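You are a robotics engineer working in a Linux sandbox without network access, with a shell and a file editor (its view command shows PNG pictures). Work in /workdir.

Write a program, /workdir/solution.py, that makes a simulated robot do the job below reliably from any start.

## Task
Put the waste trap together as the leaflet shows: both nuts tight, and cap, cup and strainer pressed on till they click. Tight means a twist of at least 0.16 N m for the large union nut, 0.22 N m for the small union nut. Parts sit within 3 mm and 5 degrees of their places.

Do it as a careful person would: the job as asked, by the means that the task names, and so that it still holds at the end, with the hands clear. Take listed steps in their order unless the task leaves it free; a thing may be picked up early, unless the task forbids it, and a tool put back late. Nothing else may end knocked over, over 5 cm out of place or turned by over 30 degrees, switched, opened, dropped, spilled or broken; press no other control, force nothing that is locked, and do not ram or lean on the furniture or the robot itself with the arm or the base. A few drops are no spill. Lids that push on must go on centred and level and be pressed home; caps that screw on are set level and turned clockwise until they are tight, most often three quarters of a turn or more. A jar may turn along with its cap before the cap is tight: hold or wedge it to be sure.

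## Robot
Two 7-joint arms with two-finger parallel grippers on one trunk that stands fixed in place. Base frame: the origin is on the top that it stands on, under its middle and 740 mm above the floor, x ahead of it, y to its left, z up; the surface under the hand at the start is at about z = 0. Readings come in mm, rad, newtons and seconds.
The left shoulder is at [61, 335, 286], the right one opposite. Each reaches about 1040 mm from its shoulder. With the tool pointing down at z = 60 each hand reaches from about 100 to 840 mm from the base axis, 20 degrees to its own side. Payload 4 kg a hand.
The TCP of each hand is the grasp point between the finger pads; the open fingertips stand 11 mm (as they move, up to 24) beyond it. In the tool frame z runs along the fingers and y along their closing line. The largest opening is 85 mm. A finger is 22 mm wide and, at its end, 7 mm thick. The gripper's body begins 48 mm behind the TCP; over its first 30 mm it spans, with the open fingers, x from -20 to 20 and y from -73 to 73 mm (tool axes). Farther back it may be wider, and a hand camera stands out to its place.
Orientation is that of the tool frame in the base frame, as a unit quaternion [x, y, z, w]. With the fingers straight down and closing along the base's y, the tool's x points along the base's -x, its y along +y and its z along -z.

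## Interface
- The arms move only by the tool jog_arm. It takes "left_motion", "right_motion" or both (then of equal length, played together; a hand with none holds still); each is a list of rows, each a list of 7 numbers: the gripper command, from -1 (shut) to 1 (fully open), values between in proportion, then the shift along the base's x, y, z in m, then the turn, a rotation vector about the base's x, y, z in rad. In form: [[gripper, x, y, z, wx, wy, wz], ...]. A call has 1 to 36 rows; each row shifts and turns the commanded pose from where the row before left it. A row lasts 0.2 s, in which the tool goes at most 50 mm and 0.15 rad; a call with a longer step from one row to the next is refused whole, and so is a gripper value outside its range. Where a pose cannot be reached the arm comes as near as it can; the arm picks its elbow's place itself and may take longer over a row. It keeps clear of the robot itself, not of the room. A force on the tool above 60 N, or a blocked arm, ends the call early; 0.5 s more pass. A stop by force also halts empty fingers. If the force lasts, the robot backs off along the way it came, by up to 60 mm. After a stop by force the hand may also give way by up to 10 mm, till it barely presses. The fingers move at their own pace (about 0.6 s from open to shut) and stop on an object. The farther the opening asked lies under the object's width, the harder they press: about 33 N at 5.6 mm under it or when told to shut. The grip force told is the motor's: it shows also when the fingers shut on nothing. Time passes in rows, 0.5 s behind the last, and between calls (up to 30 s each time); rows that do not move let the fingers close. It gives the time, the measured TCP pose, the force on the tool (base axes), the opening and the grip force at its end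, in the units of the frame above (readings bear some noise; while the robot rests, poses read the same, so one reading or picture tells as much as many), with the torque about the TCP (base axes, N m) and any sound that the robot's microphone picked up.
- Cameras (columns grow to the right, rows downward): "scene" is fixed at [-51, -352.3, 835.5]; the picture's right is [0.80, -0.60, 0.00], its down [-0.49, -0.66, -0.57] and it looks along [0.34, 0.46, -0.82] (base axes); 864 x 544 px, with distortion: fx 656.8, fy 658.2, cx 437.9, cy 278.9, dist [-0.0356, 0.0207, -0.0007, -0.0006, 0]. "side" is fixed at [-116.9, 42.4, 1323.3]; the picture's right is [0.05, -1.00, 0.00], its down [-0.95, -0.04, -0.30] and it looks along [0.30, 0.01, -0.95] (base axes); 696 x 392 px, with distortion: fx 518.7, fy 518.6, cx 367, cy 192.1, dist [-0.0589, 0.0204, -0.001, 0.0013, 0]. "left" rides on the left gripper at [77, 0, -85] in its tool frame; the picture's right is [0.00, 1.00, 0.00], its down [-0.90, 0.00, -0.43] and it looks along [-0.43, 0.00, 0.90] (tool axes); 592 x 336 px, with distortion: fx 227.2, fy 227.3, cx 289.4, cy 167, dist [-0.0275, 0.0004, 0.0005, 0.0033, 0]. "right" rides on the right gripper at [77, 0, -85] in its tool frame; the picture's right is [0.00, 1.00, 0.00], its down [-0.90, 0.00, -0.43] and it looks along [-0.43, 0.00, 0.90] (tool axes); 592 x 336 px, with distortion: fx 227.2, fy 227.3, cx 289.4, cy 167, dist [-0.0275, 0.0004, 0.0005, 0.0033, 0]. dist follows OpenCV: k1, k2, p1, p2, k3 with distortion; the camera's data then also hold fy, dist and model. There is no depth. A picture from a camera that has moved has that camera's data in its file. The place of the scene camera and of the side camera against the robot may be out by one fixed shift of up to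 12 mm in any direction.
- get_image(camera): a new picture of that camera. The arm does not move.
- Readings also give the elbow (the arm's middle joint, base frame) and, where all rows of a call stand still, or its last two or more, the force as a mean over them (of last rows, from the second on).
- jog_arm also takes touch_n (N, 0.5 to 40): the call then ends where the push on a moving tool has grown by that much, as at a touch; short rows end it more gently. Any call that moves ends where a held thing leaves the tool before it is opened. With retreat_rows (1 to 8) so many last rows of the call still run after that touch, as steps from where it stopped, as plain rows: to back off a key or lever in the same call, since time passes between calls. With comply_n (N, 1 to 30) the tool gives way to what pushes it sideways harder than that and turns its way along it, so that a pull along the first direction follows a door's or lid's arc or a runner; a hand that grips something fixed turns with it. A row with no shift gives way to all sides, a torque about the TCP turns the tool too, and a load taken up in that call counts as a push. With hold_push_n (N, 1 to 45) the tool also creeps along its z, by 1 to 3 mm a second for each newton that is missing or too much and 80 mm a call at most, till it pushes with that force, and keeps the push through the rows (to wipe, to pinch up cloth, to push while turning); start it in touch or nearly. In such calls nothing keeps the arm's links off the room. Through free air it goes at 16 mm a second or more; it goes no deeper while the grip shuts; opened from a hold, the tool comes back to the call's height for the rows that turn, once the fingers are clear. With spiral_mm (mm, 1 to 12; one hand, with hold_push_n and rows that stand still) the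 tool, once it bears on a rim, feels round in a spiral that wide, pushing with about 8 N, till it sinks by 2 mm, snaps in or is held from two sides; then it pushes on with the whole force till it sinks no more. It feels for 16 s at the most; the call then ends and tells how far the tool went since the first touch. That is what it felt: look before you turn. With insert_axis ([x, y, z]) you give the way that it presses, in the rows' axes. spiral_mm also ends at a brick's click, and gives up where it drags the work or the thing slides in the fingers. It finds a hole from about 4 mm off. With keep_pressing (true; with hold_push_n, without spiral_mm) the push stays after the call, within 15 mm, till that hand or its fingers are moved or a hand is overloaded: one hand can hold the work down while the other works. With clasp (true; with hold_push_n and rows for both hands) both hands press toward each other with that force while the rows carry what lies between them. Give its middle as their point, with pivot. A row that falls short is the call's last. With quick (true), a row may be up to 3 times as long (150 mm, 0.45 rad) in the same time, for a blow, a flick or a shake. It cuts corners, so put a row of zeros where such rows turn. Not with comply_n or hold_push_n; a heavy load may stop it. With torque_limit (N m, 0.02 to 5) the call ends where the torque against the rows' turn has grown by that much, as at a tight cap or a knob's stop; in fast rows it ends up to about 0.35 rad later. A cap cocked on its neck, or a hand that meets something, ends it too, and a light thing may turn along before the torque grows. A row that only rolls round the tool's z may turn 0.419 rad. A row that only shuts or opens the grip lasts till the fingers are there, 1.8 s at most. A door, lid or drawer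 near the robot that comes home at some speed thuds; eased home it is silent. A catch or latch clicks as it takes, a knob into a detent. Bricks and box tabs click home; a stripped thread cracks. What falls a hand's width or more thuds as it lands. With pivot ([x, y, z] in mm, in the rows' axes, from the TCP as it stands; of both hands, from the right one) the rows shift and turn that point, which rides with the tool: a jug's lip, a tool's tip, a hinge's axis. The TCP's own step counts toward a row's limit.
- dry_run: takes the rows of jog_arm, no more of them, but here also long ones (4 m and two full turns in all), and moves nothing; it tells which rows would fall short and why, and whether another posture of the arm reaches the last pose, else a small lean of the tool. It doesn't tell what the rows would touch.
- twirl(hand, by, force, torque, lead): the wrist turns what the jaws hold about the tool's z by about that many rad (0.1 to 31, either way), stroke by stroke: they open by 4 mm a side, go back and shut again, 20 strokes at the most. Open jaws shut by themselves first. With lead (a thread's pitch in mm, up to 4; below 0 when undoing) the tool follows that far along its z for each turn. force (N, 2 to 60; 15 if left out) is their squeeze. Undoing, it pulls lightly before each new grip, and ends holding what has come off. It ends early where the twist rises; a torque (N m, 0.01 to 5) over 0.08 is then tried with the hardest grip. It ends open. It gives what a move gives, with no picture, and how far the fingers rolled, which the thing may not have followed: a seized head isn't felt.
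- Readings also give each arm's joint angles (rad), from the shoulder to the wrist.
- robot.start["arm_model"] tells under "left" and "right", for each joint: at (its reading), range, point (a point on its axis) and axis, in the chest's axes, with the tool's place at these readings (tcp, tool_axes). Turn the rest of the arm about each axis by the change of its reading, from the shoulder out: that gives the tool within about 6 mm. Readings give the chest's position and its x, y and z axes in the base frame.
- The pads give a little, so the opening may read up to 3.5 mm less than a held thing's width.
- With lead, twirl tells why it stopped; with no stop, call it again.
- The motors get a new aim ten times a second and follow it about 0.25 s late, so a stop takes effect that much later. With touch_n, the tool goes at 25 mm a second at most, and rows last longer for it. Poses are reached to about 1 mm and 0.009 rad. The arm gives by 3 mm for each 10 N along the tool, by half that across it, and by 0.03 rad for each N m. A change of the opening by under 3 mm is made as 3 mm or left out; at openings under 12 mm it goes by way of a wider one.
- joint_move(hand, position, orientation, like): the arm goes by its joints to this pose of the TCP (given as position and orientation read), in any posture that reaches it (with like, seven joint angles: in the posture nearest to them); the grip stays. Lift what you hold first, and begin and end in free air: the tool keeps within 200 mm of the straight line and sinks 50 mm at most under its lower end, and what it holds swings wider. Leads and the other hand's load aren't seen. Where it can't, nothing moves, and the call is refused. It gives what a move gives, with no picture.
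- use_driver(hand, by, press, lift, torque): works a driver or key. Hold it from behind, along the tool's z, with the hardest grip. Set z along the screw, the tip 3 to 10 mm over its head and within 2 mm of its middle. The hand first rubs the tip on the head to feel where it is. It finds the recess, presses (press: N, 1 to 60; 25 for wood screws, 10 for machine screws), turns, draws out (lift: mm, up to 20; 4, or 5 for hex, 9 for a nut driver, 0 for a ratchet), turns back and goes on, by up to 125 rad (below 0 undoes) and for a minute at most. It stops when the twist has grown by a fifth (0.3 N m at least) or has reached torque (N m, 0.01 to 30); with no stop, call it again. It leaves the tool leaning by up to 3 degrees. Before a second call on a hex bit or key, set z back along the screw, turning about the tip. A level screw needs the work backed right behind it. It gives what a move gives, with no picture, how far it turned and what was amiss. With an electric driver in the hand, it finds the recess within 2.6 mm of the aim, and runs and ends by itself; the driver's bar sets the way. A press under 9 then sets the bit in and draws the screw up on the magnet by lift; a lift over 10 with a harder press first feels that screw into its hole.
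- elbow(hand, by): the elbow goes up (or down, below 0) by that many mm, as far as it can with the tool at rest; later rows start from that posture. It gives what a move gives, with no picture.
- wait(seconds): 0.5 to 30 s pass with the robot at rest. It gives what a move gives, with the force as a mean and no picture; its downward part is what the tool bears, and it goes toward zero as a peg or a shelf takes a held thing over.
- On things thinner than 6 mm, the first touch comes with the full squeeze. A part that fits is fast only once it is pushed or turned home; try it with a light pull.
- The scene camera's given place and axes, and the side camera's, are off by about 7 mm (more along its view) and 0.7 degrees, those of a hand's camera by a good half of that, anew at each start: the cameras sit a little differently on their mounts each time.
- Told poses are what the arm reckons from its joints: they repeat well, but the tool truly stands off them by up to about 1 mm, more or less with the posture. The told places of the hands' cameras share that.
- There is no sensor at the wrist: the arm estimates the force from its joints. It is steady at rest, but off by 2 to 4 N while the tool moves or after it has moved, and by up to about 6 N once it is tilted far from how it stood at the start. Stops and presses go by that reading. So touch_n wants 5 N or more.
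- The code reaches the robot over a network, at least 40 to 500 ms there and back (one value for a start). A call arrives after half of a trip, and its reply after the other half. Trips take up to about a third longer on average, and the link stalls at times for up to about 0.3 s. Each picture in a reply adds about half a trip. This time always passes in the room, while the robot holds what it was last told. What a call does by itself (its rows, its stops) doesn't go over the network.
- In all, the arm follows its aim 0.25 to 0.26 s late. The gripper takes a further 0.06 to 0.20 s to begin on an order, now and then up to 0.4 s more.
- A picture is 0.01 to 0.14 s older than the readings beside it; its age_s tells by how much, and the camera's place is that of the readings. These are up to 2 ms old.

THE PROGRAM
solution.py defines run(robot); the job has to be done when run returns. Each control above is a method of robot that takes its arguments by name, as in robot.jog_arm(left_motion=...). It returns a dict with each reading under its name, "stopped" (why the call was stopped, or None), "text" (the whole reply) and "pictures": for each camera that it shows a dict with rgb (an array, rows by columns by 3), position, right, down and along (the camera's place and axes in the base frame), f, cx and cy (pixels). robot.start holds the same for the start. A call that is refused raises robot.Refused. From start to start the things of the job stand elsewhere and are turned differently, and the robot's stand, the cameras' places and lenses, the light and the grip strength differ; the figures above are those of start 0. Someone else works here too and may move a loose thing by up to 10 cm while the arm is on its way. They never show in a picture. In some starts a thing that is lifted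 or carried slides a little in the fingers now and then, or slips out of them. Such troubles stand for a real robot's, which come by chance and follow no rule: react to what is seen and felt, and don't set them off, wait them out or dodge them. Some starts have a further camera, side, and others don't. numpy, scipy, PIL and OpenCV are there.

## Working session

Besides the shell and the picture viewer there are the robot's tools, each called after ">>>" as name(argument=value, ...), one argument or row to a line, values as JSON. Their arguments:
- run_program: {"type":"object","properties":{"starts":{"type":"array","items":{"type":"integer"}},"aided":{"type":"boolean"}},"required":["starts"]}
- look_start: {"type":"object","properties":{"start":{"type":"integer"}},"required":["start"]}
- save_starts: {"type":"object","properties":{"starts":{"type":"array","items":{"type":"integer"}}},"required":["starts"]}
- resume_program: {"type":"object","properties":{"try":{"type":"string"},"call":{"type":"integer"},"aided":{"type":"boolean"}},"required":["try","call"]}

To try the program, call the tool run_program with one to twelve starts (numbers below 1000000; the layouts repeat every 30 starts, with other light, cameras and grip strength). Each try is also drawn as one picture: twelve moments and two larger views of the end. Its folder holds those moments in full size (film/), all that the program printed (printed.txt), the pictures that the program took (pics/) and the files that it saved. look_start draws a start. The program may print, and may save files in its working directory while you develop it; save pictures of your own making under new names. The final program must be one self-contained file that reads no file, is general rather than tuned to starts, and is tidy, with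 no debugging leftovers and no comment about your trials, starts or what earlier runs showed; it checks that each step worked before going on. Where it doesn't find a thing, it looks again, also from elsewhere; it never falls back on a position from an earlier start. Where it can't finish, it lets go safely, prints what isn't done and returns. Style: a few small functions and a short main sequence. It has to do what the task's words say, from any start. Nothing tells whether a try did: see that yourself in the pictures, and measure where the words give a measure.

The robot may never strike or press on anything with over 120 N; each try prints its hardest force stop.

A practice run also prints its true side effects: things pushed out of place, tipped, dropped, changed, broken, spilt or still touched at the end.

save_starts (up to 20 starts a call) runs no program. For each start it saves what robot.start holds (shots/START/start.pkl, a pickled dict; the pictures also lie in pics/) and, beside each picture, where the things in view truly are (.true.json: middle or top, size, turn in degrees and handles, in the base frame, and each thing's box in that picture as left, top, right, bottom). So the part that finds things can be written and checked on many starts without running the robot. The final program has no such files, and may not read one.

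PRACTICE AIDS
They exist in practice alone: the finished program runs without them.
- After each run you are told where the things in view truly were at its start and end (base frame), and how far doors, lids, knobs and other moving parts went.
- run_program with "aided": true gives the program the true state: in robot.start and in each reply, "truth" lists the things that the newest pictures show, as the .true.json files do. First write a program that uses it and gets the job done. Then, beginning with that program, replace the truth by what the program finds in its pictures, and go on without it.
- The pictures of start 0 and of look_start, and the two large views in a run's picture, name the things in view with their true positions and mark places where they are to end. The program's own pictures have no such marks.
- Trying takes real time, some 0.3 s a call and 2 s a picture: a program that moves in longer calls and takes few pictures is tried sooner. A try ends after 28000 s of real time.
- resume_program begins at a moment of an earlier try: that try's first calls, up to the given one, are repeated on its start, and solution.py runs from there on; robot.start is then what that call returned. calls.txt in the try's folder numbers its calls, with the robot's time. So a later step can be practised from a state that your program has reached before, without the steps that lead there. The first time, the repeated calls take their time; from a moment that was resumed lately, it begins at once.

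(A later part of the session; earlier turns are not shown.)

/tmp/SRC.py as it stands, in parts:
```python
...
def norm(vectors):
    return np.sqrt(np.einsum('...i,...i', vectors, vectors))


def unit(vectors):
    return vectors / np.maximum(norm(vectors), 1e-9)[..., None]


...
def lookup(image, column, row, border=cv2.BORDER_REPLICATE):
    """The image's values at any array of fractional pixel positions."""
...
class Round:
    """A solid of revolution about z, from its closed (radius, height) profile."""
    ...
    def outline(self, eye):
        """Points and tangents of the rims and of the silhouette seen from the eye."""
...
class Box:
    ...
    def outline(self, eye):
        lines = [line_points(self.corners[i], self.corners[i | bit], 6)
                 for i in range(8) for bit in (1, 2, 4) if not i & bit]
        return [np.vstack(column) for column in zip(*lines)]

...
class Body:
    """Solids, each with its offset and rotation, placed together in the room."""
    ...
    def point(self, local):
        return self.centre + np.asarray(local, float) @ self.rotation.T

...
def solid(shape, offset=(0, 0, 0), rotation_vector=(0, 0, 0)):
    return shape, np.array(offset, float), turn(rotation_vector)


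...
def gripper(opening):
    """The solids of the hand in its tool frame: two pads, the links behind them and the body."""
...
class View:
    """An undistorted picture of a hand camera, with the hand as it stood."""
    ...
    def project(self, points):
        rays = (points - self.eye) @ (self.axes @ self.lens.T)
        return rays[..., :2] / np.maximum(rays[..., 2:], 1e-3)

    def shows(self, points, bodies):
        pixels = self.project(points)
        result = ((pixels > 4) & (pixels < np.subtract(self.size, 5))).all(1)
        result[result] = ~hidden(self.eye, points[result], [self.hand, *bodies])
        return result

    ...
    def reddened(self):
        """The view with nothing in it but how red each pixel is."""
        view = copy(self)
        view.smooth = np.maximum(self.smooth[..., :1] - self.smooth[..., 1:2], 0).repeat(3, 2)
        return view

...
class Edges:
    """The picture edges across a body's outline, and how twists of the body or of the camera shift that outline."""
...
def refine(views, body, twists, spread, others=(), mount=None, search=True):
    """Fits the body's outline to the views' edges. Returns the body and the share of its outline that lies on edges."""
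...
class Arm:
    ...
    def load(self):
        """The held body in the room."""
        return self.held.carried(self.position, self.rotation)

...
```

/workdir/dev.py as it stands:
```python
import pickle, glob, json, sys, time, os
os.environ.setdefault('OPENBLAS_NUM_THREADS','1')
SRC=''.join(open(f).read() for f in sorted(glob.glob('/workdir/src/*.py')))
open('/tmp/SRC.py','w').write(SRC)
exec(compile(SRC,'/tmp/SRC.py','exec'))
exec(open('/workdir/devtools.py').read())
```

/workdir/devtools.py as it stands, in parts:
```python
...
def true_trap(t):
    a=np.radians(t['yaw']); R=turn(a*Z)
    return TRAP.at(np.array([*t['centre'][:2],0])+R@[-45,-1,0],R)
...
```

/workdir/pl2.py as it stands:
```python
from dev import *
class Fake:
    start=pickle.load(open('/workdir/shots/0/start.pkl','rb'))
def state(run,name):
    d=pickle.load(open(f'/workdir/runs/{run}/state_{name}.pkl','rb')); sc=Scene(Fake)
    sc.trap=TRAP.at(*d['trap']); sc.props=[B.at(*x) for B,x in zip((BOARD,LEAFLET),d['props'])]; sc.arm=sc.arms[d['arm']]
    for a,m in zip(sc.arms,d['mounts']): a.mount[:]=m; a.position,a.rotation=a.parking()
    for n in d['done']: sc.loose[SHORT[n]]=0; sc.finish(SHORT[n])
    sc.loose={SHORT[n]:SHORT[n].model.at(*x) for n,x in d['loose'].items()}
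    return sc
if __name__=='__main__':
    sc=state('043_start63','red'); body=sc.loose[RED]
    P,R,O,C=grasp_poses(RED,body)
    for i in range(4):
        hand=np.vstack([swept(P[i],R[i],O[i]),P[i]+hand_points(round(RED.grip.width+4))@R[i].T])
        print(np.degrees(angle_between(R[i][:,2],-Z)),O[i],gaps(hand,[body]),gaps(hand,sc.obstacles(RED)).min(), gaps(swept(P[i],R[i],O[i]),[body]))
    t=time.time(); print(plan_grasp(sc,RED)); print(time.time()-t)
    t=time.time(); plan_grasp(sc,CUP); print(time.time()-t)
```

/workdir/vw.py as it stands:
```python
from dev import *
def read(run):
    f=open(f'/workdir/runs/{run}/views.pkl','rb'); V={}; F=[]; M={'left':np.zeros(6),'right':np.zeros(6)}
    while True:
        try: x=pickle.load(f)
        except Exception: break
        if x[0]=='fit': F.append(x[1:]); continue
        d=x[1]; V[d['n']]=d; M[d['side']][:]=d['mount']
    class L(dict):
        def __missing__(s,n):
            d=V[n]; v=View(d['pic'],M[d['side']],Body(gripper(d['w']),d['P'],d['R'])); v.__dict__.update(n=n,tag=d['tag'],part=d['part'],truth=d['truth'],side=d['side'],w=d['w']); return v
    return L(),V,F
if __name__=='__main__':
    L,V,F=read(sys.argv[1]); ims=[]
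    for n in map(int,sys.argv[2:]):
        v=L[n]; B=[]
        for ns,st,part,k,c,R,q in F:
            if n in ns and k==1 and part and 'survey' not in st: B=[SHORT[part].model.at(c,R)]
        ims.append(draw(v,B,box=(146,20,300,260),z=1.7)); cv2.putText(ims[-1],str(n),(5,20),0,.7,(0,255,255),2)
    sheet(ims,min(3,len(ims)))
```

```bash
cd /workdir; cat > t19.py <<'E'
from vw import *
D=pickle.load(open('/tmp/lineups2.pkl','rb'))
def mk(d): return View(d['pic'],d['mount'],Body(gripper(d['w']),d['P'],d['R']))
def frame(R): x=unit(R[:,0]*[1,1,0]); return np.c_[x,np.cross(Z,x),Z]
if __name__=='__main__':
  res={}
  for d in D:
    part=SHORT[d['k']]; v=mk(d); prior=part.model.at(*d['prior']); t=np.array(d['truth'][part.name]['centre']); H=frame(d['R'])
    tw=np.kron(np.eye(2),d['R'].T)[:5]
    if part is RED: v=v.reddened(); tw=np.kron(np.eye(2),H.T)[:5]
    roll=0.02 if part in RINGS else 1e-4
    e=[(prior.centre-t)@H]; q=[]
    for spread,search in ([0.7,0.15,0.1,roll,0.01],False),([1.5,0.15,0.1,roll,0.01],True),([5,1 if part is not RED else 4,4,roll*5,0.15],True):
        b,qq=refine([v],prior,tw,spread,search=search); e.append((b.centre-t)@H); q.append(qq)
    res.setdefault(d['k'],[]).append((d['run'],d['n'],np.array(e),np.array(q),tiltof(b),d['truth'][part.name]['tilt']))
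  for k,r in res.items():
    E=np.array([x[2] for x in r]); Q=np.array([x[3] for x in r]); ok=norm(E[:,0])<3.3
    print(k,' | '.join(f'{E[ok,i].mean(0).round(1)} ±{E[ok,i].std(0).round(1)}' for i in range(4)))
    print('    q0',np.percentile(Q[ok,0],[0,10,50]),'q1',np.percentile(Q[ok,1],[0,10,50]),'gain',np.percentile(Q[ok,2]-Q[ok,:2].max(1),[50,90,100]),'move',np.percentile(norm(E[ok,3]-E[ok,0]),[50,90,100]))
    for x,o in zip(r,ok):
        if not o: print('     ',x[0],x[1],*x[2].round(1),x[3],x[4:])
E
python t19.py
```

```text
hose [0.2 0.1 0.1] ±[0.8 0.6 0.4] | [-0.3  0.1  0.2] ±[0.9 0.6 0.4] | [-0.6  0.1  0.2] ±[1.2 0.6 0.4] | [-1.1  0.  -0.1] ±[1.8 0.7 1.7]
    q0 [0.21 0.23 0.29] q1 [0.23 0.24 0.3 ] gain [0.06 0.21 0.32] move [1.7  4.88 5.74]
pipe [ 0.2 -0.1  0.5] ±[0.9 0.5 0.8] | [-0.1 -0.1  0.5] ±[1.  0.5 1. ] | [-0.4 -0.1  0.4] ±[1.3 0.5 0.8] | [-1.3 -0.2  0.3] ±[0.9 0.7 0.9]
    q0 [0.15 0.3  0.41] q1 [0.16 0.32 0.46] gain [0.02 0.25 0.32] move [1.76 3.25 4.09]
      044_start107 30 [-1.  -0.5 -4.1] [-1.9 -0.1 -4.1] [-4.6 -0.5 -4. ] [-1.9  0.   0. ] [0.41 0.39 0.63] (0.6, 0)
blue [-0.2 -0.1 -0.8] ±[0.5 0.4 0.8] | [-0.3 -0.  -0.8] ±[0.8 0.5 0.8] | [-1.   0.  -0.8] ±[1.3 0.5 0.8] | [-1.3  0.3 -0.4] ±[1.2 1.  0.7]
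    q0 [0.19 0.23 0.35] q1 [0.19 0.25 0.39] gain [0.17 0.29 0.3 ] move [1.81 3.33 4.1 ]
      044_start94 44 [-10.2  -1.    7. ] [-10.1  -0.9   7. ] [-13.7  -1.    7. ] [-9.8 -1.8  4.9] [0.25 0.25 0.32] (16.9, 24)
lnut [ 0.5 -0.1  0.2] ±[0.7 0.4 0.4] | [-0.3 -0.1  0.2] ±[0.7 0.5 0.4] | [-0.9 -0.1  0.2] ±[0.9 0.4 0.4] | [ 0.9 -0.1  2. ] ±[0.8 0.5 0.4]
    q0 [0.24 0.25 0.32] q1 [0.3  0.34 0.38] gain [0.03 0.1  0.17] move [2.08 3.07 3.33]
      044_start91 82 [-3.6  0.4 -0.9] [-3.2  0.2 -0.2] [-2.1  0.   1.7] [ 0.6 -0.7 -2.2] [0.21 0.38 0.58] (2.0, 1)
cup [-0.3  0.   0.5] ±[0.8 0.4 0.7] | [-0.5  0.   0.5] ±[1.  0.5 0.7] | [-0.8  0.   0.4] ±[1.2 0.6 0.8] | [-0.9  0.2  0.1] ±[1.3 0.9 0.7]
    q0 [0.19 0.22 0.27] q1 [0.25 0.27 0.36] gain [0.05 0.11 0.19] move [1.87 2.88 4.05]
gasket [-0.1 -0.3 -1. ] ±[0.6 0.6 0.9] | [-0.2 -0.2 -1. ] ±[0.7 0.6 0.9] | [-0.6 -0.1 -1. ] ±[0.9 0.6 0.9] | [-0.7  0.3  0.1] ±[0.6 0.6 0.7]
    q0 [0.18 0.26 0.36] q1 [0.19 0.27 0.38] gain [0.08 0.17 0.31] move [1.63 2.47 3.06]
red [ 0.8 -0.2 -0.5] ±[0.8 0.6 0.7] | [ 0.6 -0.2 -0.5] ±[1.1 0.6 0.7] | [-0.8 -0.2 -0.5] ±[1.  0.6 0.7] | [-0.9 -0.1  1. ] ±[1.  1.3 1.3]
    q0 [0.06 0.09 0.21] q1 [0.12 0.16 0.28] gain [0.24 0.42 0.44] move [2.88 4.17 5.36]
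      044_start91 37 [ 3.7 -0.7  0. ] [ 3.  -0.7 -0. ] [-1.3 -0.7  0. ] [-1.5 -0.7  1.7] [0.24 0.57 0.66] (3.3, 20)
snut [0.2 0.2 0.5] ±[1.1 0.4 0.8] | [0.  0.2 0.5] ±[0.9 0.4 0.8] | [-0.4  0.2  0.5] ±[0.9 0.4 0.8] | [0.4 0.2 1.3] ±[1.  1.  0.5]
    q0 [0.22 0.25 0.34] q1 [0.25 0.28 0.37] gain [0.1  0.21 0.32] move [1.79 2.25 3.16]
      044_start94 63 [ 1.5  0.3 -5.3] [ 1.1  0.1 -5.3] [-2.5  0.3 -5.3] [ 1.6 -0.9  2.3] [0.24 0.24 0.42] (2.7, 1)
cap [-0.2  0.1 -0.1] ±[1.  0.5 0.5] | [-0.6  0.1 -0. ] ±[1.2 0.6 0.5] | [-0.7  0.1  0.1] ±[1.3 0.6 0.6] | [-1.9  0.4 -2.1] ±[1.9 0.8 2.3]
    q0 [0.22 0.25 0.37] q1 [0.23 0.26 0.39] gain [0.23 0.39 0.46] move [ 3.3   4.44 10.27]
      043_start77 85 [-1.8  0.3 -5.5] [-1.3  0.3 -5.6] [-6.7  0.3 -4.2] [-6.2  0.2 -3.9] [0.18 0.44 0.58] (8.0, 170)
strainer [-0.7  0.1 -0.2] ±[1.  0.3 0.5] | [-1.   0.2 -0.2] ±[1.2 0.4 0.5] | [-1.7  0.2 -0.2] ±[1.3 0.4 0.5] | [-2.4  0.1 -2.2] ±[1.4 1.  1.1]
    q0 [0.19 0.29 0.38] q1 [0.25 0.31 0.41] gain [0.1  0.24 0.28] move [2.99 4.81 5.44]
      044_start93 111 [-2.2  1.   7.5] [-1.9  0.9  7.5] [-1.8  0.9  7.5] [-3.4  0.1 -1.5] [0.38 0.38 0.55] (1.2, 0)
```

```bash
cd /workdir; cat > t20.py <<'E'
from t19 import *
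P=float(sys.argv[1])
def measure(self, view, body, others, twists, with_mount):
    points, tangents = body.outline(view.eye)
    shown = view.shows(points, [body, *others])
    points, tangents = points[shown], tangents[shown]
    pixels = view.project(points)
    normals = unit(view.project(points + 0.1 * tangents) - pixels)[:, ::-1] * [1, -1]
    flows = [twist[:3] + np.cross(twist[3:], points - body.centre) for twist in twists]
    slopes = [((view.project(points + 1e-4 * flow) - pixels) * normals).sum(1) * 1e4 for flow in flows]
    across = pixels[:, None] + np.r_[self.offsets[0] - self.STEP, self.offsets, self.offsets[-1] + self.STEP][:, None] * normals[:, None]
    if not hasattr(view,'lin'): view.lin=cv2.GaussianBlur((view.rgb.astype(np.float32)/255)**P,(0,0),0.7)
    colours = lookup(view.lin, across[..., 0], across[..., 1])
    level=np.maximum(colours.mean((1,2)),0.01)[:,None]
    return np.array(slopes).T, norm(colours[:, 2:] - colours[:, :-2])*255/P*level**(1/P-1)
Edges.measure=measure
res={}
for d in D:
    part=SHORT[d['k']]
    if part is RED: continue
    v=mk(d); prior=part.model.at(*d['prior']); t=np.array(d['truth'][part.name]['centre']); H=frame(d['R'])
    if norm(prior.centre-t)>3.3: continue
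    tw=np.kron(np.eye(2),d['R'].T)[:5]; roll=0.02 if part in RINGS else 1e-4
    b,q=refine([v],prior,tw,[3,1.5,3,roll,0.02])
    res.setdefault(d['k'],[]).append(np.r_[(b.centre-t)@H,q])
for k,r in res.items(): print(f'{k:9}',np.median(r,0),np.std(r,0))
E
python t20.py 1 > /tmp/o1 & python t20.py 2.2 > /tmp/o2; wait; paste /tmp/o1 /tmp/o2
```

```text
hose      [-1.23  0.06  0.29  0.38] [1.48 0.72 1.38 0.09]	hose      [-0.21  0.06  0.79  0.35] [1.12 0.71 0.87 0.09]
pipe      [-1.13 -0.06  0.34  0.54] [0.97 0.74 0.9  0.09]	pipe      [-1.17 -0.03  0.41  0.51] [0.93 0.73 0.81 0.09]
blue      [-0.91  0.46 -0.42  0.53] [1.27 1.05 0.62 0.04]	blue      [-0.54  0.53  0.04  0.54] [1.31 1.01 0.6  0.05]
lnut      [ 0.98 -0.03  1.84  0.42] [0.75 0.52 0.37 0.03]	lnut      [0.72 0.01 1.93 0.42] [0.67 0.52 0.36 0.03]
cup       [-0.71  0.46  0.14  0.4 ] [1.14 0.92 0.76 0.04]	cup       [-0.48  0.47  0.32  0.41] [1.15 0.95 0.64 0.04]
gasket    [-0.4   0.42  0.54  0.44] [0.7  0.62 0.84 0.04]	gasket    [-0.03  0.17  1.11  0.46] [0.76 0.58 0.75 0.04]
snut      [0.82 0.44 1.04 0.45] [0.98 1.   0.59 0.05]	snut      [0.56 0.52 1.4  0.44] [0.9  0.93 0.52 0.05]
cap       [-1.82  0.72 -1.85  0.61] [1.7  1.07 1.51 0.07]	cap       [-1.31  0.68 -1.    0.59] [1.37 0.91 1.13 0.1 ]
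strainer  [-2.21  0.08 -1.82  0.54] [1.4  0.98 1.02 0.04]	strainer  [-1.96  0.1  -2.06  0.52] [1.54 0.97 1.11 0.05]
```

```bash
cd /workdir; python - <<'E'
import json
T=json.load(open('truth0.json')); t=T[0] if isinstance(T,list) else T[list(T)[0]]
print(str(t)[:1500])
E
cat > t21.py <<'E'
from t19 import *
from pl2 import state
BASE=dict(red='hose',blue='pipe',cap='hose',cup='pipe',gasket='cup',strainer='cup',lnut='pipe',snut='hose')
res={}
for d in D:
    k=d['k']
    if k not in BASE or not d['trap']: continue
    part=SHORT[k]; base=SHORT[BASE[k]]
    v=mk(d); prior=part.model.at(*d['prior']); t=np.array(d['truth'][part.name]['centre']); H=frame(d['R'])
    if norm(prior.centre-t)>3.3 or base.name not in d['truth']: continue
    try: sc=state(d['run'],k)
    except Exception: continue
    sc.trap=sc.trap.at(*d['trap'][0]); tb=np.array(d['truth'][base.name]['centre'])
    if d['truth'][base.name]['tilt']>4: continue
    if k=='strainer': tb=(tb+2*np.array(d['truth'][GASKET.name]['centre']))/3
    if base in (HOSE,PIPE):
        foot=true_trap(d['truth']['bottle trap']).point(base.seat) if 'bottle trap' in d['truth'] else tb
    seat=sc.seat(base); rim=base.shape.half*Z
    others=[Body([s for s in sc.trap.solids if s[0] is not base.shape],sc.trap.centre,sc.trap.rotation),prior]
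    if base is CUP:
        b,q=refine([v],seat,np.eye(6)[:2],[1.5,1.5],others); top=b.centre
        if k=='strainer': b2,q2=refine([v],sc.seat(GASKET),np.eye(6)[:2],[1.5,1.5],[seat,prior]); top2=b2.centre
        else: top2,q2=top,q
    else:
        b,q=refine([v],seat,np.c_[np.cross([X,Y],rim),[X,Y]],[0.025,0.025],others); top=b.point(rim)
        b2,q2=refine([v],seat,np.eye(6)[:2],[1.5,1.5],others); top2=b2.centre
    tw=np.kron(np.eye(2),d['R'].T)[:5]; roll=0.02 if part in RINGS else 1e-4
    l=refine([v.reddened() if part is RED else v],prior,tw,[1,0.8,0.25,roll,0.02])[0]
    f=lambda p,t:((p-t)@H)[:2]
    res.setdefault(k,[]).append(np.r_[f(seat.centre,tb),f(top,tb),f(top2,tb),f(prior.centre,t),f(l.centre,t),q,q2])
for k,r in res.items():
    r=np.array(r); print(k,len(r),'q',np.percentile(r[:,10],[0,20,50]),np.percentile(r[:,11],[0,20,50]))
    for i,s in enumerate(['trap','top','top2']):
        print(f'   {s:5}',r[:,2*i:2*i+2].mean(0).round(1),r[:,2*i:2*i+2].std(0).round(1),*[f'| {n} {(e:=r[:,j:j+2]-r[:,2*i:2*i+2]).mean(0).round(1)} {e.std(0).round(1)} rms {np.sqrt((e**2).sum(1).mean()):.2f} max {norm(e).max():.1f}' for n,j in (('prior',6),('fit',8))])
E
python t21.py
```

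```text
{'bottle trap': {'name': 'bottle trap', 'centre': [276.0, 46.0, 61.0], 'size': [200.0, 122.0, 105.0], 'yaw': 95.0, 'tilt': 0, 'foot_top_z': [8.0, 113.0], 'box': [363, -13, 520, 63]}, 'tail pipe': {'name': 'tail pipe', 'centre': [408.0, 142.0, 51.0], 'size': [32.0, 32.0, 85.0], 'yaw': 115.0, 'tilt': 0, 'foot_top_z': [8.0, 93.0], 'box': [446, 88, 498, 114]}, 'hose tail': {'name': 'hose tail', 'centre': [438.0, 7.0, 39.0], 'size': [21.0, 21.0, 78.0], 'yaw': -130.0, 'tilt': 0, 'foot_top_z': [0.0, 78.0], 'box': [377, 106, 404, 125]}, 'large sealing ring': {'name': 'large sealing ring', 'centre': [290.0, 240.0, 13.0], 'size': [41.0, 41.0, 9.0], 'yaw': -90.0, 'tilt': 0, 'foot_top_z': [8.0, 17.0], 'box': [515, 14, 545, 43]}, 'small sealing ring': {'name': 'small sealing ring', 'centre': [402.0, -148.0, 13.0], 'size': [30.0, 30.0, 9.0], 'yaw': -175.0, 'tilt': 0, 'foot_top_z': [8.0, 17.0], 'box': [298, 84, 315, 101]}, 'sink gasket': {'name': 'sink gasket', 'centre': [255.0, 315.0, 19.0], 'size': [58.0, 58.0, 5.0], 'yaw': -90.0, 'tilt': 0, 'foot_top_z': [16.0, 21.0], 'box': [562, -7, 597, 28]}, 'large union nut': {'name': 'large union nut', 'centre': [215.0, 240.0, 22.0], 'size': [53.0, 53.0, 27.0], 'yaw': -90.0, 'tilt': 0, 'foot_top_z': [8.0, 35.0], 'box': [531, -8, 556, -2]}, 'small union nut': {'name': 'small union nut', 'centre': [167.0, -90.0, 22.0], 'size': [42.0, 42.0, 27.0], 'yaw': -18.0, 'tilt': 0, 'foot_top_z': [8.0, 35.0]}, 'blanking cap': {'name': 'blanking cap', 'centre': [
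blue 23 q [0.5  0.59 0.62] [0.5  0.56 0.61]
   trap  [0.1 0.2] [1.2 1.1] | prior [-0.3 -0.2] [1.2 1.1] rms 1.64 max 3.2 | fit [-1.3  0.1] [0.7 0.6] rms 1.59 max 2.8
   top   [-0.3  0.1] [1.1 1.2] | prior [ 0.2 -0.2] [1.1 1.2] rms 1.63 max 2.6 | fit [-0.9  0.2] [0.6 0.6] rms 1.20 max 1.9
   top2  [-0.2  0.1] [1.1 1.1] | prior [ 0.  -0.2] [1.1 1.1] rms 1.61 max 2.8 | fit [-1.   0.2] [0.6 0.5] rms 1.29 max 2.1
lnut 21 q [0.51 0.56 0.59] [0.51 0.53 0.58]
   trap  [-0.1  0.1] [0.8 0.7] | prior [ 0.6 -0.2] [0.8 0.7] rms 1.24 max 2.3 | fit [-0.7 -0.2] [1.2 0.5] rms 1.48 max 2.3
   top   [-1. -0.] [1.2 0.8] | prior [ 1.5 -0.1] [1.3 0.9] rms 2.14 max 5.4 | fit [ 0.2 -0.1] [1.4 0.5] rms 1.52 max 4.8
   top2  [-0.3  0.1] [1.1 0.7] | prior [ 0.8 -0.1] [1.1 0.8] rms 1.56 max 3.3 | fit [-0.5 -0.2] [1.3 0.5] rms 1.47 max 2.8
cup 21 q [0.22 0.44 0.5 ] [0.19 0.39 0.51]
   trap  [-0.1  0.4] [1.3 1.4] | prior [-0.2 -0.3] [1.3 1.4] rms 1.94 max 3.5 | fit [-0.9 -0.2] [0.9 1. ] rms 1.63 max 3.8
   top   [-0.5  0.1] [2.1 1.7] | prior [ 0.3 -0. ] [2.1 1.7] rms 2.76 max 6.5 | fit [-0.4  0.1] [1.8 1.5] rms 2.36 max 6.6
   top2  [-0.8  0.4] [2.1 1.5] | prior [ 0.6 -0.3] [2.1 1.6] rms 2.76 max 6.4 | fit [-0.1 -0.2] [1.7 1.4] rms 2.21 max 6.9
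gasket 21 q [0.35 0.39 0.42] [0.35 0.39 0.42]
   trap  [-0.2  0.2] [0.9 0.6] | prior [ 0.1 -0.4] [1.1 0.7] rms 1.40 max 2.8 | fit [-0.8  0.3] [0.9 0.5] rms 1.31 max 3.1
   top   [-0.7  0.1] [0.6 0.6] | prior [ 0.6 -0.3] [0.8 0.7] rms 1.29 max 2.1 | fit [-0.3  0.3] [0.6 0.5] rms 0.84 max 1.5
   top2  [-0.7  0.1] [0.6 0.6] | prior [ 0.6 -0.3] [0.8 0.7] rms 1.29 max 2.1 | fit [-0.3  0.3] [0.6 0.5] rms 0.84 max 1.5
red 20 q [0.49 0.55 0.62] [0.48 0.54 0.61]
   trap  [-1.2  0. ] [1.1 1.1] | prior [ 2.1 -0.2] [1.3 1.1] rms 2.73 max 4.7 | fit [ 0.9 -0.3] [1.1 0.8] rms 1.62 max 4.8
   top   [-1.2  0.1] [1.1 1.1] | prior [ 2.  -0.3] [1.4 1.2] rms 2.74 max 4.9 | fit [ 0.8 -0.4] [1.1 0.8] rms 1.63 max 4.9
   top2  [-1.2  0.1] [1.2 1.1] | prior [ 2.1 -0.3] [1.4 1.2] rms 2.75 max 4.8 | fit [ 0.9 -0.4] [1.1 0.8] rms 1.63 max 4.8
snut 19 q [0.41 0.5  0.57] [0.41 0.5  0.58]
   trap  [-0.9  0.3] [0.9 1.1] | prior [ 1.1 -0.1] [1.1 1.1] rms 1.94 max 3.7 | fit [ 0.7 -0.1] [0.7 0.4] rms 1.05 max 2.4
   top   [0.1 0.4] [0.7 1.1] | prior [ 0.1 -0.2] [1.  1.2] rms 1.60 max 2.7 | fit [-0.3 -0.2] [0.6 0.5] rms 0.90 max 1.7
   top2  [-0.   0.4] [0.8 1.1] | prior [ 0.3 -0.2] [1.  1.2] rms 1.59 max 2.8 | fit [-0.2 -0.2] [0.5 0.4] rms 0.73 max 1.2
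cap 24 q [0.38 0.51 0.57] [0.39 0.52 0.57]
   trap  [-0.3  0.5] [1.1 0.8] | prior [ 0.  -0.4] [1.1 0.8] rms 1.45 max 3.4 | fit [-0.4 -0. ] [1.  0.6] rms 1.25 max 4.0
   top   [-0.5  0.4] [1.1 0.8] | prior [ 0.2 -0.4] [1.1 0.8] rms 1.42 max 3.2 | fit [-0.2  0.1] [1.  0.5] rms 1.16 max 2.8
   top2  [-0.4  0.4] [1.1 0.8] | prior [ 0.2 -0.4] [1.1 0.8] rms 1.46 max 3.2 | fit [-0.3  0.1] [1.1 0.5] rms 1.29 max 3.9
strainer 21 q [0.35 0.4  0.45] [0.47 0.52 0.56]
   trap  [-0.5  0. ] [1.  0.8] | prior [-0.2 -0. ] [1.  0.8] rms 1.30 max 3.1 | fit [-1.3 -0.1] [1.  0.5] rms 1.73 max 4.0
   top   [-0.8 -0. ] [0.9 0.8] | prior [0.1 0.1] [0.8 0.8] rms 1.13 max 2.4 | fit [-1. -0.] [0.8 0.5] rms 1.36 max 2.3
   top2  [-0.6  0.1] [0.9 0.8] | prior [-0.1 -0.1] [0.9 0.8] rms 1.18 max 2.4 | fit [-1.2 -0.2] [0.9 0.4] rms 1.56 max 2.6
```

```bash
cd /workdir; cat > t22.py <<'E'
from vw import *
k=sys.argv[1]; part=SHORT[k]; sets=[]
for d in sorted(glob.glob('runs/044_*'))[:8]:
    L,V,F=read(d[5:])
    for tag in ('pick_up','inspect'):
        fs=[f for f in F if f[2]==k and f[3]==1 and (tag in f[1]) and len(f[0])>=3 and ('confirm' in f[1] or tag=='inspect')]
        if fs:
            f=fs[-1 if tag=='inspect' else 0]; t=V[f[0][-1]]['truth'].get(part.name)
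            if t and t['tilt']<3: sets.append(([L[n] for n in f[0]],part.model.at(f[4],f[5]),np.array(t['centre']),tag))
def test(profile):
    m=Body([solid(Round(profile))]); r=[]
    for views,b,t,tag in sets:
        c,q=refine(views,m.at(b.centre,b.rotation),np.eye(6)[:3],[2,2,2],search=True); r.append([q,(c.centre-t)[2],tag=='inspect'])
    r=np.array(r); a=r[:,2]>0; return f'pick q {r[~a,0].mean():.3f} dz {r[~a,1].mean():.1f} | seated q {r[a,0].mean():.3f} dz {r[a,1].mean():.1f}'
print(len(sets))
exec(sys.argv[2])
E
timeout 550 python t22.py strainer '
for R,h0,h1,kr,k0 in [(30,16,18,7.4,22),(29.5,16,18,7.4,22),(29,16,18,7.4,22),(30,15,17,7.4,22),(30,14,16,7.4,22),(30,13,16,7.4,22),(30,16,18,7,22),(30,16,18,8,22),(29.5,15,17,7.4,22)]:
    print(R,h0,h1,kr,k0,test([(17,0),(18.5,0),(18.5,h0),(R,h0),(R,h1),(4,h1),(4,k0),(kr,k0),(kr,38),(0,38),(0,h0),(17,h0)]),flush=True)
' > /tmp/o1 &
timeout 550 python t22.py lnut '
for R,ri,t in [(25.7,16.7,23),(26,16.7,23),(26.4,16.7,23),(25.3,16.7,23),(25.7,17.2,23),(25.7,16.2,23),(26.2,17,23),(25.7,16.7,24.5)]:
    print(R,ri,t,test([(21.5,0),(R,0),(R,27),(ri,27),(ri,t),(21.5,t)]),flush=True)
' > /tmp/o2; wait; cat /tmp/o1 /tmp/o2; python - <<'E'
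import json
T=json.load(open('/workdir/truth0.json')); t=T[0] if isinstance(T,list) else T[list(T)[0]]
for k,v in t.items(): print(k,v['size'])
E
```

```text
11
30 16 18 7.4 22 pick q 0.588 dz -0.2 | seated q 0.542 dz -0.9
29.5 16 18 7.4 22 pick q 0.679 dz 0.9 | seated q 0.539 dz -0.1
29 16 18 7.4 22 pick q 0.613 dz 1.9 | seated q 0.464 dz 0.4
30 15 17 7.4 22 pick q 0.573 dz 0.7 | seated q 0.527 dz 0.1
30 14 16 7.4 22 pick q 0.567 dz 1.7 | seated q 0.520 dz 1.2
30 13 16 7.4 22 pick q 0.560 dz 1.7 | seated q 0.541 dz 1.1
30 16 18 7 22 pick q 0.593 dz -0.2 | seated q 0.532 dz -0.9
30 16 18 8 22 pick q 0.503 dz -0.3 | seated q 0.477 dz -0.7
29.5 15 17 7.4 22 pick q 0.669 dz 1.9 | seated q 0.532 dz 1.0
13
25.7 16.7 23 pick q 0.521 dz 0.7 | seated q 0.285 dz 2.3
26 16.7 23 pick q 0.564 dz 0.5 | seated q 0.295 dz 1.9
26.4 16.7 23 pick q 0.591 dz 0.0 | seated q 0.325 dz 1.6
25.3 16.7 23 pick q 0.470 dz 1.0 | seated q 0.271 dz 1.9
25.7 17.2 23 pick q 0.439 dz 0.5 | seated q 0.276 dz 2.2
25.7 16.2 23 pick q 0.497 dz 1.2 | seated q 0.284 dz 1.5
26.2 17 23 pick q 0.540 dz 0.1 | seated q 0.316 dz 1.8
25.7 16.7 24.5 pick q 0.538 dz 0.8 | seated q 0.282 dz 2.0
bottle trap [200.0, 122.0, 105.0]
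tail pipe [32.0, 32.0, 85.0]
hose tail [21.0, 21.0, 78.0]
large sealing ring [41.0, 41.0, 9.0]
small sealing ring [30.0, 30.0, 9.0]
sink gasket [58.0, 58.0, 5.0]
large union nut [53.0, 53.0, 27.0]
small union nut [42.0, 42.0, 27.0]
blanking cap [26.0, 26.0, 18.0]
waste cup [58.0, 58.0, 48.0]
sink strainer [60.0, 60.0, 38.0]
waste trap leaflet [420.0, 193.0, 265.0]
green work board [560.0, 260.0, 24.0]
```

```bash
cd /workdir; cat > t23.py <<'E'
from vw import *
runs=sorted(glob.glob('runs/044_*'))
def gather(k):
    part=SHORT[k]; sets=[]
    for d in runs:
        L,V,F=read(d[5:])
        fs=[f for f in F if f[2]==k and f[3]==1 and 'pick_up' in f[1] and len(f[0])>=3 and 'confirm' in f[1] and V[f[0][-1]]['w']<80]
        if fs:
            f=fs[0]; t=V[f[0][-1]]['truth'].get(part.name)
            if t and f[6]>0.35: sets.append([[L[n] for n in f[0][-3:]],part.model.at(f[4],f[5]),np.array(t['centre'])])
    return sets
for k in sys.argv[1:]:
    part=SHORT[k]; sets=gather(k); prof=part.shape.profile+[0,part.shape.half]
    def test(profile,keep=False):
        m=Body([solid(Round(profile))]); r=[]
        for s in sets:
            views,b,t=s
            c,q=refine(views,m.at(b.centre,b.rotation),np.vstack([np.eye(6)[:3],np.c_[np.zeros((2,3)),b.rotation.T[:2]]]),[2,2,2,.03,.03],search=False); r.append([q,(c.centre-t)[2]])
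            if keep: s[1]=c
        return np.mean(r,0)
    best=test(prof,True); best=test(prof,True); print(k,len(sets),best,flush=True); first=prof.copy()
    for rnd in range(2):
        for col in (0,1):
            for val in sorted(set(first[:,col]))[::-1]:
                if val==0 or col==1 and val==first[:,1].max(): continue
                rows=first[:,col]==val
                for step in ((0.3,-0.3) if col==0 else (0.7,-0.7)):
                    moved=False
                    for _ in range(3):
                        p=prof.copy(); p[rows,col]+=step
                        if len({tuple(x) for x in p.round(2)})<len(p) or abs(p-first)[:,col].max()>(1.0 if col==0 else 2.2): break
                        r=test(p)
                        if r[0]>best[0]+0.004: prof=p; best=test(p,True); moved=True
                        else: break
                    if moved: break
    print('  ->',best,[tuple(x) for x in prof.round(1).tolist()],flush=True)
E
timeout 570 python t23.py strainer lnut cap red blue > /tmp/o1 & timeout 570 python t23.py snut cup hose pipe gasket > /tmp/o2; wait; cat /tmp/o1 /tmp/o2
```

```text
strainer 11 [ 0.56 -0.2 ]
  -> [0.69 0.8 ] [(17.0, 0.0), (18.5, 0.0), (18.5, 16.0), (29.4, 16.0), (29.4, 18.0), (4.0, 18.0), (4.0, 22.0), (7.1, 22.0), (7.1, 38.0), (0.0, 38.0), (0.0, 16.0), (17.0, 16.0)]
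lnut 11 [0.53 0.97]
  -> [0.67 0.43] [(22.4, 0.0), (26.3, 0.0), (26.3, 27.0), (16.4, 27.0), (16.4, 25.1), (22.4, 25.1)]
cap 12 [0.58 0.76]
  -> [0.61 0.82] [(9.4, 0.0), (12.7, 0.0), (12.7, 18.0), (0.0, 18.0), (0.0, 15.0), (9.4, 15.0)]
red 12 [0.62 0.28]
  -> [0.63 0.38] [(11.0, 0.0), (14.7, 0.0), (14.7, 9.0), (11.0, 9.0)]
blue 12 [0.64 0.02]
  -> [0.67 0.18] [(16.5, 0.0), (20.2, 0.0), (20.2, 9.0), (16.5, 9.0)]
snut 12 [0.48 0.86]
  -> [0.63 0.2 ] [(16.9, 0.0), (20.9, 0.0), (20.9, 27.0), (10.9, 27.0), (10.9, 23.0), (16.9, 23.0)]
cup 11 [0.45 0.89]
  -> [0.51 0.96] [(16.3, 0.0), (19.6, 0.0), (19.6, 18.0), (29.0, 28.7), (29.0, 45.0), (21.7, 45.0), (21.7, 48.0), (19.4, 48.0), (19.4, 28.7), (13.1, 22.0), (13.1, 18.0), (16.3, 18.0)]
hose 12 [0.54 0.92]
  -> [0.56 1.18] [(5.7, 0.0), (10.5, 0.0), (10.5, 56.0), (8.7, 55.6), (8.7, 78.0), (5.7, 78.0)]
pipe 12 [0.63 0.03]
  -> [0.75 0.64] [(13.4, 0.0), (16.0, 0.0), (16.0, 85.0), (13.4, 85.0)]
gasket 11 [0.56 0.88]
  -> [0.59 1.06] [(22.8, 0.0), (28.7, 0.0), (28.7, 5.0), (22.8, 5.0)]
```

```bash
cd /workdir; ./lgp 044_start107 snut 400 190 | grep -v refine | sed -n '14,100p' | grep -vE "track_trap|agreement"; python t6.py 044 2>&1 | head -5; cat t6.py
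```

```text
 540.2 < plan_grasp G(left [ 293. -212. 40.6] slant 0 open 58 span 41.6 h 19 cost 1.2 [-1.17 0.94 1.26 -0. 0.94 -0.12])
 546.4 . l [ 293.3 -212.1 95.7] f [ 0.5 -0.1 -1.6] mz 0.23 w 58.0 0.1 
 546.4 view 63 ([294.0, -212.0, 22.0], 0) T[339.2, -22. , 0. ] -89.0
 546.4 > confirm snut [call 209]
 549.8 . l [ 292.9 -212.6 40.3] f [ 1.6 -1.1 0.9] mz -0.23 w 58.0 0.0 
 551.6 . l [ 293.1 -212.6 40.8] f [ 1.6 -1. 1.1] mz -0.21 w 42.0 35.7 
 552.8 . l [ 293.1 -212.5 66.1] f [-0.3 -1.1 -1.1] mz -0.11 w 42.0 35.6 
 552.8 > put_on snut [call 212]
 552.8 > line_up snut [ 0.7 -0.7 0. -0.7 -0.7 0. 0. 0. -1. ] [call 212]
 555.4 . l [ 339.5 -121.4 227.7] f [ 1.4 -0.6 -1.9] mz -0.05 w 42.0 35.6 
 555.4 view 64 ([339.0, -122.0, 209.0], 0) T[339.2, -22. , 0. ] -89.0
 556.7 . l [ 339.9 -119.9 226.3] f [ 0.5 -0.9 -0.5] mz -0.1 w 42.0 35.3 
 556.7 > lower snut [call 215]
 561.3 . l [ 341.5 -121.7 137.8] f [ 2.3 -3.5 -0.2] mz -0.08 w 42.0 35.6 ["row 19: TOUCH; the commanded pose now lies on the row's line, as far along as the tool go"]
 562.3 . l [ 340.7 -120.4 137.5] f [-0.3 -0.1 -1.8] mz -0.11 w 52.1 0.1 
 563.3 . l [ 341. -120.7 167.9] f [ 0.5 -0.9 -1.4] mz -0.16 w 52.1 0.0 
 563.3 < put_on True
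 563.3 > screw snut [call 218]
 564.8 . l [ 338.5 -120.3 205.5] f [ 1.9 -0.5 -0.3] mz -0.11 w 52.1 0.0 
 568.1 . l [ 338.8 -120.2 138.6] f [ 0.1 -0.2 0.5] mz -0.05 w 52.1 0.1 
 626.8 . l [ 340.9 -121.3 133.4] f [ 1.2 -2.7 1.1] mz -0.14 w 62.4 0.0 ['fingers rolled: 12.427', 'strokes: 6', 'stopped: the twist at the wrist rose to the torque asked for']
 626.8 > proof_twist 0.35 [call 221]
 628.4 . l [ 340.8 -121.3 133.4] f [ 1.3 -2.5 2.7] mz 0.02 w 41.2 35.7 
 629.8 . l [ 340.8 -121.3 133.4] f [ 1.3 -3.7 1.2] mz -0.11 w 41.2 35.8 ['row 4: the torque grew by the amount asked; SYNC']
 630.8 . l [ 340.8 -121.3 133.3] f [ 0.6 -1.8 1. ] mz -0.17 w 62.4 0.1 
 630.8 < proof_twist 0.06
 632.2 . l [ 338.3 -119.5 206.6] f [ 1.6 -0.9 -0.8] mz -0.09 w 62.4 0.1 
 632.2 < screw True
 632.2 > inspect snut [call 225]
 633.9 . l [ 398.9 -120.6 172.4] f [-0.3 0.3 -0.8] mz -0.09 w 85.3 0.0 
 633.9 view 65 ([341.0, -122.0, 112.0], 0) T[339.2, -22. , 0. ] -89.0
 638.6 . l [ 355.7 -149.8 171.2] f [ 0.6 -1.5 1. ] mz -0.02 w 85.3 0.0 
 638.6 view 66 ([341.0, -122.0, 112.0], 0) T[339.2, -22. , 0. ] -89.0
 643.4 . l [356.3 -88.9 173.8] f [-0.8 -0.3 -0.2] mz -0.12 w 85.3 0.1 
 643.4 view 67 ([341.0, -122.0, 112.0], 0) T[339.2, -22. , 0. ] -89.0
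 643.4 < offset (2.60, 3.35, 0.20)
 643.4 < seated False
 643.4 < offset (2.60, 3.35, 0.20)
 643.4 < engaged False
 643.4 > advance snut True [call 231]
 643.4 > pick_up snut [call 231]
 643.4 < plan_grasp G(left [ 338.5 -119.9 134.6] slant 12 open 58 span 41.6 h 19 cost 2.2 [-1.01 0.58 1.69 -0.04 0.67 0.15])
 649.2 . l [ 287.8 -154.6 185.4] f [-0.4 1. -0.2] mz -0.01 w 85.3 0.1 
 649.2 view 68 ([341.0, -122.0, 112.0], 0) T[339.2, -22. , 0. ] -89.0
 654.8 . l [ 323.8 -153.1 185.8] f [0.1 0.9 0.4] mz -0.03 w 85.3 0.1 
 654.8 view 69 ([341.0, -122.0, 112.0], 0) T[339.2, -22. , 0. ] -89.0
 654.8 > confirm snut [call 235]
 654.8 < plan_grasp G(left [ 339.7 -121.1 135.2] slant 4 open 58 span 41.6 h 19 cost 1.8 [-1.05 0.67 1.49 0.07 0.95 -1.01])
 661.6 . l [ 335.3 -120.6 190.5] f [ 0.2 -0.8 0.5] mz -0.15 w 58.4 0.0 
 661.6 view 70 ([341.0, -122.0, 112.0], 0) T[339.2, -22. , 0. ] -89.0
 661.6 > confirm snut [call 237]
 664.9 . l [ 339.8 -120.8 135.2] f [-1.1 0.5 0.1] mz -0.22 w 58.4 0.0 
 666.5 . l [ 339.8 -121.1 135.4] f [-2.7 -1.2 1.1] mz -0.04 w 41.6 35.6 
 667.8 . l [ 339.6 -116. 150.7] f [ 0. 1.8 -15.5] mz -0.01 w 42.0 35.5 
 667.8 > put_on snut [call 240]
 667.8 > line_up snut [ 1. -0. -0. -0. -1. 0. -0. -0. -1.] [call 240]
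 669.2 . l [ 340.5 -121.6 237.2] f [ 1.3 -1.1 0.7] mz -0.03 w 0.0 28.9 ['row 4: the held thing left the tool; SYNC']
 669.2 ! line_up it slipped out of the fingers
 669.2 ! put_on it slipped out of the fingers
 669.2 ! advance it slipped out of the fingers
 669.2 > recover snut [call 241]
 670.2 . l [ 340.3 -121.4 236.9] f [ 1.4 -0.7 -0.4] mz 0.02 w 10.1 0.0 
 671.2 . l [ 338.3 -121.1 266.8] f [1.5 0.3 2. ] mz -0.03 w 10.1 0.1 
 671.2 > inspect snut [call 243]
 673.0 . l [ 279.8 -121.2 172.5] f [ 0. -0.1 -0.6] mz -0.13 w 84.8 0.1 
 673.0 view 71 ([336.0, -144.0, 112.0], 0) T[343.1, -44. , 0. ] -94.0
 677.8 . l [ 321.8 -151.1 172.5] f [ 0.9 -2.1 -0.6] mz -0.09 w 84.8 0.1 
 677.8 view 72 ([336.0, -144.0, 112.0], 0) T[343.1, -44. , 0. ] -94.0
 683.9 . l [356.1 -90.4 172.5] f [ 0.1 -1.7 -0.2] mz -0.12 w 84.8 0.0 
 683.9 view 73 ([336.0, -144.0, 112.0], 0) T[343.1, -44. , 0. ] -94.0
 693.6 . l [286.7 -96.9 263.9] f [ 1.1 -0.7 -0.3] mz 0.01 w 84.8 0.0 
 693.6 view 74 ([336.0, -144.0, 112.0], 0) T[343.1, -44. , 0. ] -94.0
 698.1 . l [ 339.4 -100.8 263.3] f [-0.8 0.1 -0.1] mz -0.31 w 84.8 0.1 
 698.1 view 75 ([336.0, -144.0, 112.0], 0) T[343.1, -44. , 0. ] -94.0
 701.8 . l [303.7 -65.6 262.4] f [ 2.1 -0.8 -0.7] mz -0.2 w 84.8 0.0 
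 701.8 view 76 ([336.0, -144.0, 112.0], 0) T[343.1, -44. , 0. ] -94.0
 707.6 . l [373.9 -66.5 262.5] f [ 2.1 -1. -0.2] mz -0.02 w 84.8 0.1 
 707.6 view 77 ([336.0, -144.0, 112.0], 0) T[343.1, -44. , 0. ] -94.0
 710.2 . l [449.5 -1.1 221.4] f [-0.1 0.6 0.7] mz 0.04 w 84.8 0.0 
 710.2 view 78 ([336.0, -144.0, 112.0], 0) T[343.1, -44. , 0. ] -94.0
040_start32 
040_start33 
040_start38 
040_start47 
040_start48 
from vw import *
import glob
for run in sorted(glob.glob('runs/043_*')+glob.glob('runs/040_*')):
    L,V,F=read(run[5:]); out=[]; last={}
    for n,d in V.items():
        T=d['truth']; row=[]
        for k,s in (('bottle trap','T'),('green work board','B')):
            if k in T:
                x=(*T[k]['centre'][:2],T[k]['yaw'])
                if s not in last: last[s]=x
                dx=np.subtract(x,last[s])
                if abs(dx).max()>1.5: row.append(f"{s}{dx.astype(int)}"); last[s]=x
        if row: out.append(f"{d['part']}:{' '.join(row)}")
    print(run[5:],' | '.join(out))
```

```bash
cd /workdir; ./lgp 044_start92 lnut 400 190 | grep -A22 "> line_up"; ./sm 044_start91 lnut 50; ./sm 044_start97 blue 50
```

```text
 391.6 > line_up lnut [ 1. -0.3 0. -0.3 -1. 0. 0. 0. -1. ] [call 156]
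 395.2 . l [264. 76.1 224.9] f [ 1.8 0.9 -0.3] mz -0.31 w 52.8 31.1 
 395.2 view 54 ([263.0, 76.0, 208.0], 0) T[286.3, 70.7, 0. ] -15.0
 395.2 refine v[54] solids 1 <[264.7 76. 209.3] t1.9> d[ 0.8 -0.2 1.6] rot[0.4 1.6 0. ] q 0.34 
 395.2 refine v[54] solids 1 <[265. 75.3 210.3] t2.3> d[ 1. -0.9 2.6] rot[-0.7 -2.5 -0. ] q 0.42 
 395.2 > track_trap [call 158]
 395.2 refine v[54] solids 11 <[287.9 69.8 0. ] t0.0> d[ 0.2 -0.1 0. ] rot[0. 0. 0.1] q 0.52 
 397.1 . l [288. 70.5 223.7] f [-0.2 2.5 -0.1] mz -0.22 w 52.8 30.6 
 397.1 > lower lnut [call 159]
 401.9 . l [288.1 70.2 136. ] f [0.7 0.8 0.5] mz -0.07 w 52.8 30.6 ["row 19: TOUCH; the commanded pose now lies on the row's line, as far along as the tool go"]
 403.1 . l [287.7 70.9 135.9] f [1.8 0.2 1.1] mz -0.1 w 63.1 0.1 
 404.5 . l [289. 70.3 166.3] f [-0.9 0.2 0.4] mz -0.23 w 63.1 0.0 
 404.5 < put_on True
 404.5 > screw lnut [call 162]
 406.2 . l [288.4 69.7 203.8] f [ 0.7 0. -2.3] mz -0.17 w 63.1 0.0 
 409.3 . l [288.3 70.1 161.2] f [ 0.4 0.3 -1.4] mz -0.08 w 63.1 0.0 ["row 11: TOUCH; the commanded pose now lies on the row's line, as far along as the tool go"]
 409.3 ! screw the fingers met something on their way
 409.3 ! advance the fingers met something on their way
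 409.3 > recover lnut [call 164]
 410.3 . l [288.3 70.1 161.2] f [ 0.4 0.5 -1.4] mz -0.08 w 63.1 0.0 
 411.6 . l [287.9 70.4 191.3] f [ 2.5 -0.2 -1.5] mz -0.29 w 63.1 0.0 
 411.6 > inspect lnut [call 166]
 413.7 . l [235.6 99.1 172.5] f [ 3.2 -0.1 0.9] mz -0.04 w 85.1 0.1 
 357.4 < offset (137.34, -91.50, 0.00)
 357.4 < plan_grasp G(right [237.6 215.8 38.7] slant 0 open 69 span 52.8 h 19 cost 1.4 [1.26 0.91 1.33 0. 0.9 1. ])
 364.1 view 51 ([238.0, 215.0, 22.0], 0)
 367.3 < plan_grasp G(right [238.3 213.8 38.7] slant 0 open 69 span 52.8 h 19 cost 1.3 [1.26 0.91 1.34 0. 0.89 0.99])
 380.0 . r [238.6 215. 172.9] f [-0.6 -0.5 1.5] mz -0.15 w 20.0 2.1 ['row 4: the held thing left the tool; SYNC']
 380.0 ! line_up it slipped out of the fingers
 382.3 > search [238.6 215. 172.9] [call 162]
 384.1 view 54 ([233.0, 231.0, 22.0], 0)
 409.1 < find_parts {lnut:<[232.7 231. 21.5] t0.0>, gasket:<[274.8 291.7 18.5] t0.0>, cup:<[361.2 327.8 32. ] t0.0>}
 409.1 < offset (152.80, -91.50, 0.00)
 409.1 < plan_grasp G(right [232.7 231. 38.7] slant 0 open 69 span 52.8 h 19 cost 1.2 [ 1.27 0.94 1.27 -0. 0.93 0.75])
 433.4 < plan_grasp G(right [232.7 230.3 38.7] slant 0 open 69 span 52.8 h 19 cost 1.3 [ 1.27 0.94 1.27 -0. 0.93 0.75])
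 448.8 . r [233.6 96. 227.9] f [-0.2 0.3 1.2] mz -0.1 w 0.0 23.5 ['heard: thud', 'row 10: the held thing left the tool; SYNC']
 448.8 ! line_up it slipped out of the fingers
 451.0 > inspect lnut [call 186]
 453.2 view 63 ([253.0, 220.0, 22.0], 180)
 464.7 > search [233.6 96. 227.9] [call 192]
 495.7 < find_parts {lnut:<[252.6 219.7 21.5] t180.0>}
 495.7 < offset (140.53, -91.50, 3.14)
 495.7 < plan_grasp G(right [244.6 217.5 35.3] slant 45 open 69 span 52.8 h 8 cost 52.4 [ 1.62 0.96 1.68 -1.27 0.81 -0.72])
 546.3 < plan_grasp G(right [244.7 217.2 35.3] slant 45 open 69 span 52.8 h 8 cost 52.4 [ 1.62 0.96 1.68 -1.27 0.81 -0.71])
 570.4 < plan_parking ([244. 198.2 42. ], [-0.7 0.3 -0.7 0.2 1. 0.2 0.7 0. -0.7], <[230. 202. 33.7] t90.0>)
 597.6 < offset (124.81, -79.30, 1.57)
 597.6 < plan_grasp G(right [218.4 202.4 43.5] slant 33 open 69 span 52.8 h 19 cost 9.1 [ 1.59 0.88 1.63 -0.89 0.77 -0.52])
 608.5 view 77 ([228.0, 200.0, 35.0], 90)
 627.1 < plan_grasp G(right [217. 200.8 45.2] slant 33 open 69 span 52.8 h 19 cost 8.8 [ 1.59 0.87 1.63 -0.89 0.78 -0.51])
 652.4 view 82 ([248.0, 80.0, 209.0], 1)
 654.1 > lower lnut [call 238]
 661.4 > screw lnut [call 241]
 732.5 > inspect lnut [call 248]
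 734.7 view 83 ([252.0, 79.0, 113.0], 0)
 746.2 < offset (0.78, -0.35, 0.03)
 285.6 < offset (277.94, -108.33, 0.20)
 285.6 < plan_grasp G(left [495.7 305.9 32.9] slant 12 open 24 span 8.2 h 4 cost 3.4 [ 0.03 0.77 1.73 -0.18 0.81 -0.57])
 292.1 view 41 ([483.0, 317.0, 9.0], 13)
 297.0 < plan_grasp G(left [495.4 304.7 33.8] slant 12 open 24 span 8.2 h 4 cost 2.9 [ 0.02 0.78 1.71 -0.17 0.83 -0.51])
 308.5 > search [481.5 314.7 9.9] [call 123]
 311.0 view 44 ([482.0, 315.0, 9.0], 13)
 340.1 < find_parts {blue:<[479.9 312.9 8.9] t12.2>, cup:<[380.4 292.1 32. ] t0.0>}
 340.1 < offset (276.12, -108.64, 0.21)
 340.1 < plan_grasp G(left [494.9 304.5 32.5] slant 12 open 24 span 8.2 h 4 cost 3.5 [ 0.03 0.77 1.72 -0.19 0.81 -0.58])
 378.4 < plan_grasp G(left [495.3 305.1 33.5] slant 12 open 24 span 8.2 h 4 cost 3.3 [ 0.04 0.77 1.73 -0.2 0.81 -0.6 ])
 391.4 . l [495. 306.1 58.3] f [ 1.6 0.8 -0.9] mz -0.09 w 0.0 28.1 ['row 3: the held thing left the tool; SYNC']
 393.9 > search [495. 306.1 58.3] [call 146]
 396.2 view 53 ([474.0, 297.0, 11.0], 19)
 425.4 < find_parts {blue:<[471.8 294.4 11. ] t17.8>, cup:<[380.4 292. 32. ] t0.0>}
 425.4 < offset (255.44, -106.54, 0.31)
 425.4 < plan_grasp G(left [485. 282.2 34. ] slant 18 open 24 span 8.2 h 4 cost 3.5 [-0.03 0.83 1.61 -0.15 0.99 -0.33])
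 458.1 < plan_grasp G(left [485.6 282.7 34.5] slant 17 open 24 span 8.2 h 4 cost 3.3 [-0.03 0.82 1.63 -0.16 0.97 -0.35])
 475.5 view 62 ([307.0, 60.0, 199.0], 3)
 477.8 > hook_on blue [call 171]
 490.1 > inspect blue [call 178]
 491.9 view 63 ([346.0, 75.0, 161.0], 9)
 504.4 < offset (0.67, 44.53, 0.15)
 504.4 < offset (0.67, 44.53, 0.15)
 504.4 > press blue [call 184]
 504.4 < offset (0.67, 44.53, 0.15)
 518.9 > inspect blue [call 189]
 520.9 view 66 ([346.0, 75.0, 118.0], 0)
 530.4 < offset (0.69, 1.14, 0.04)
```

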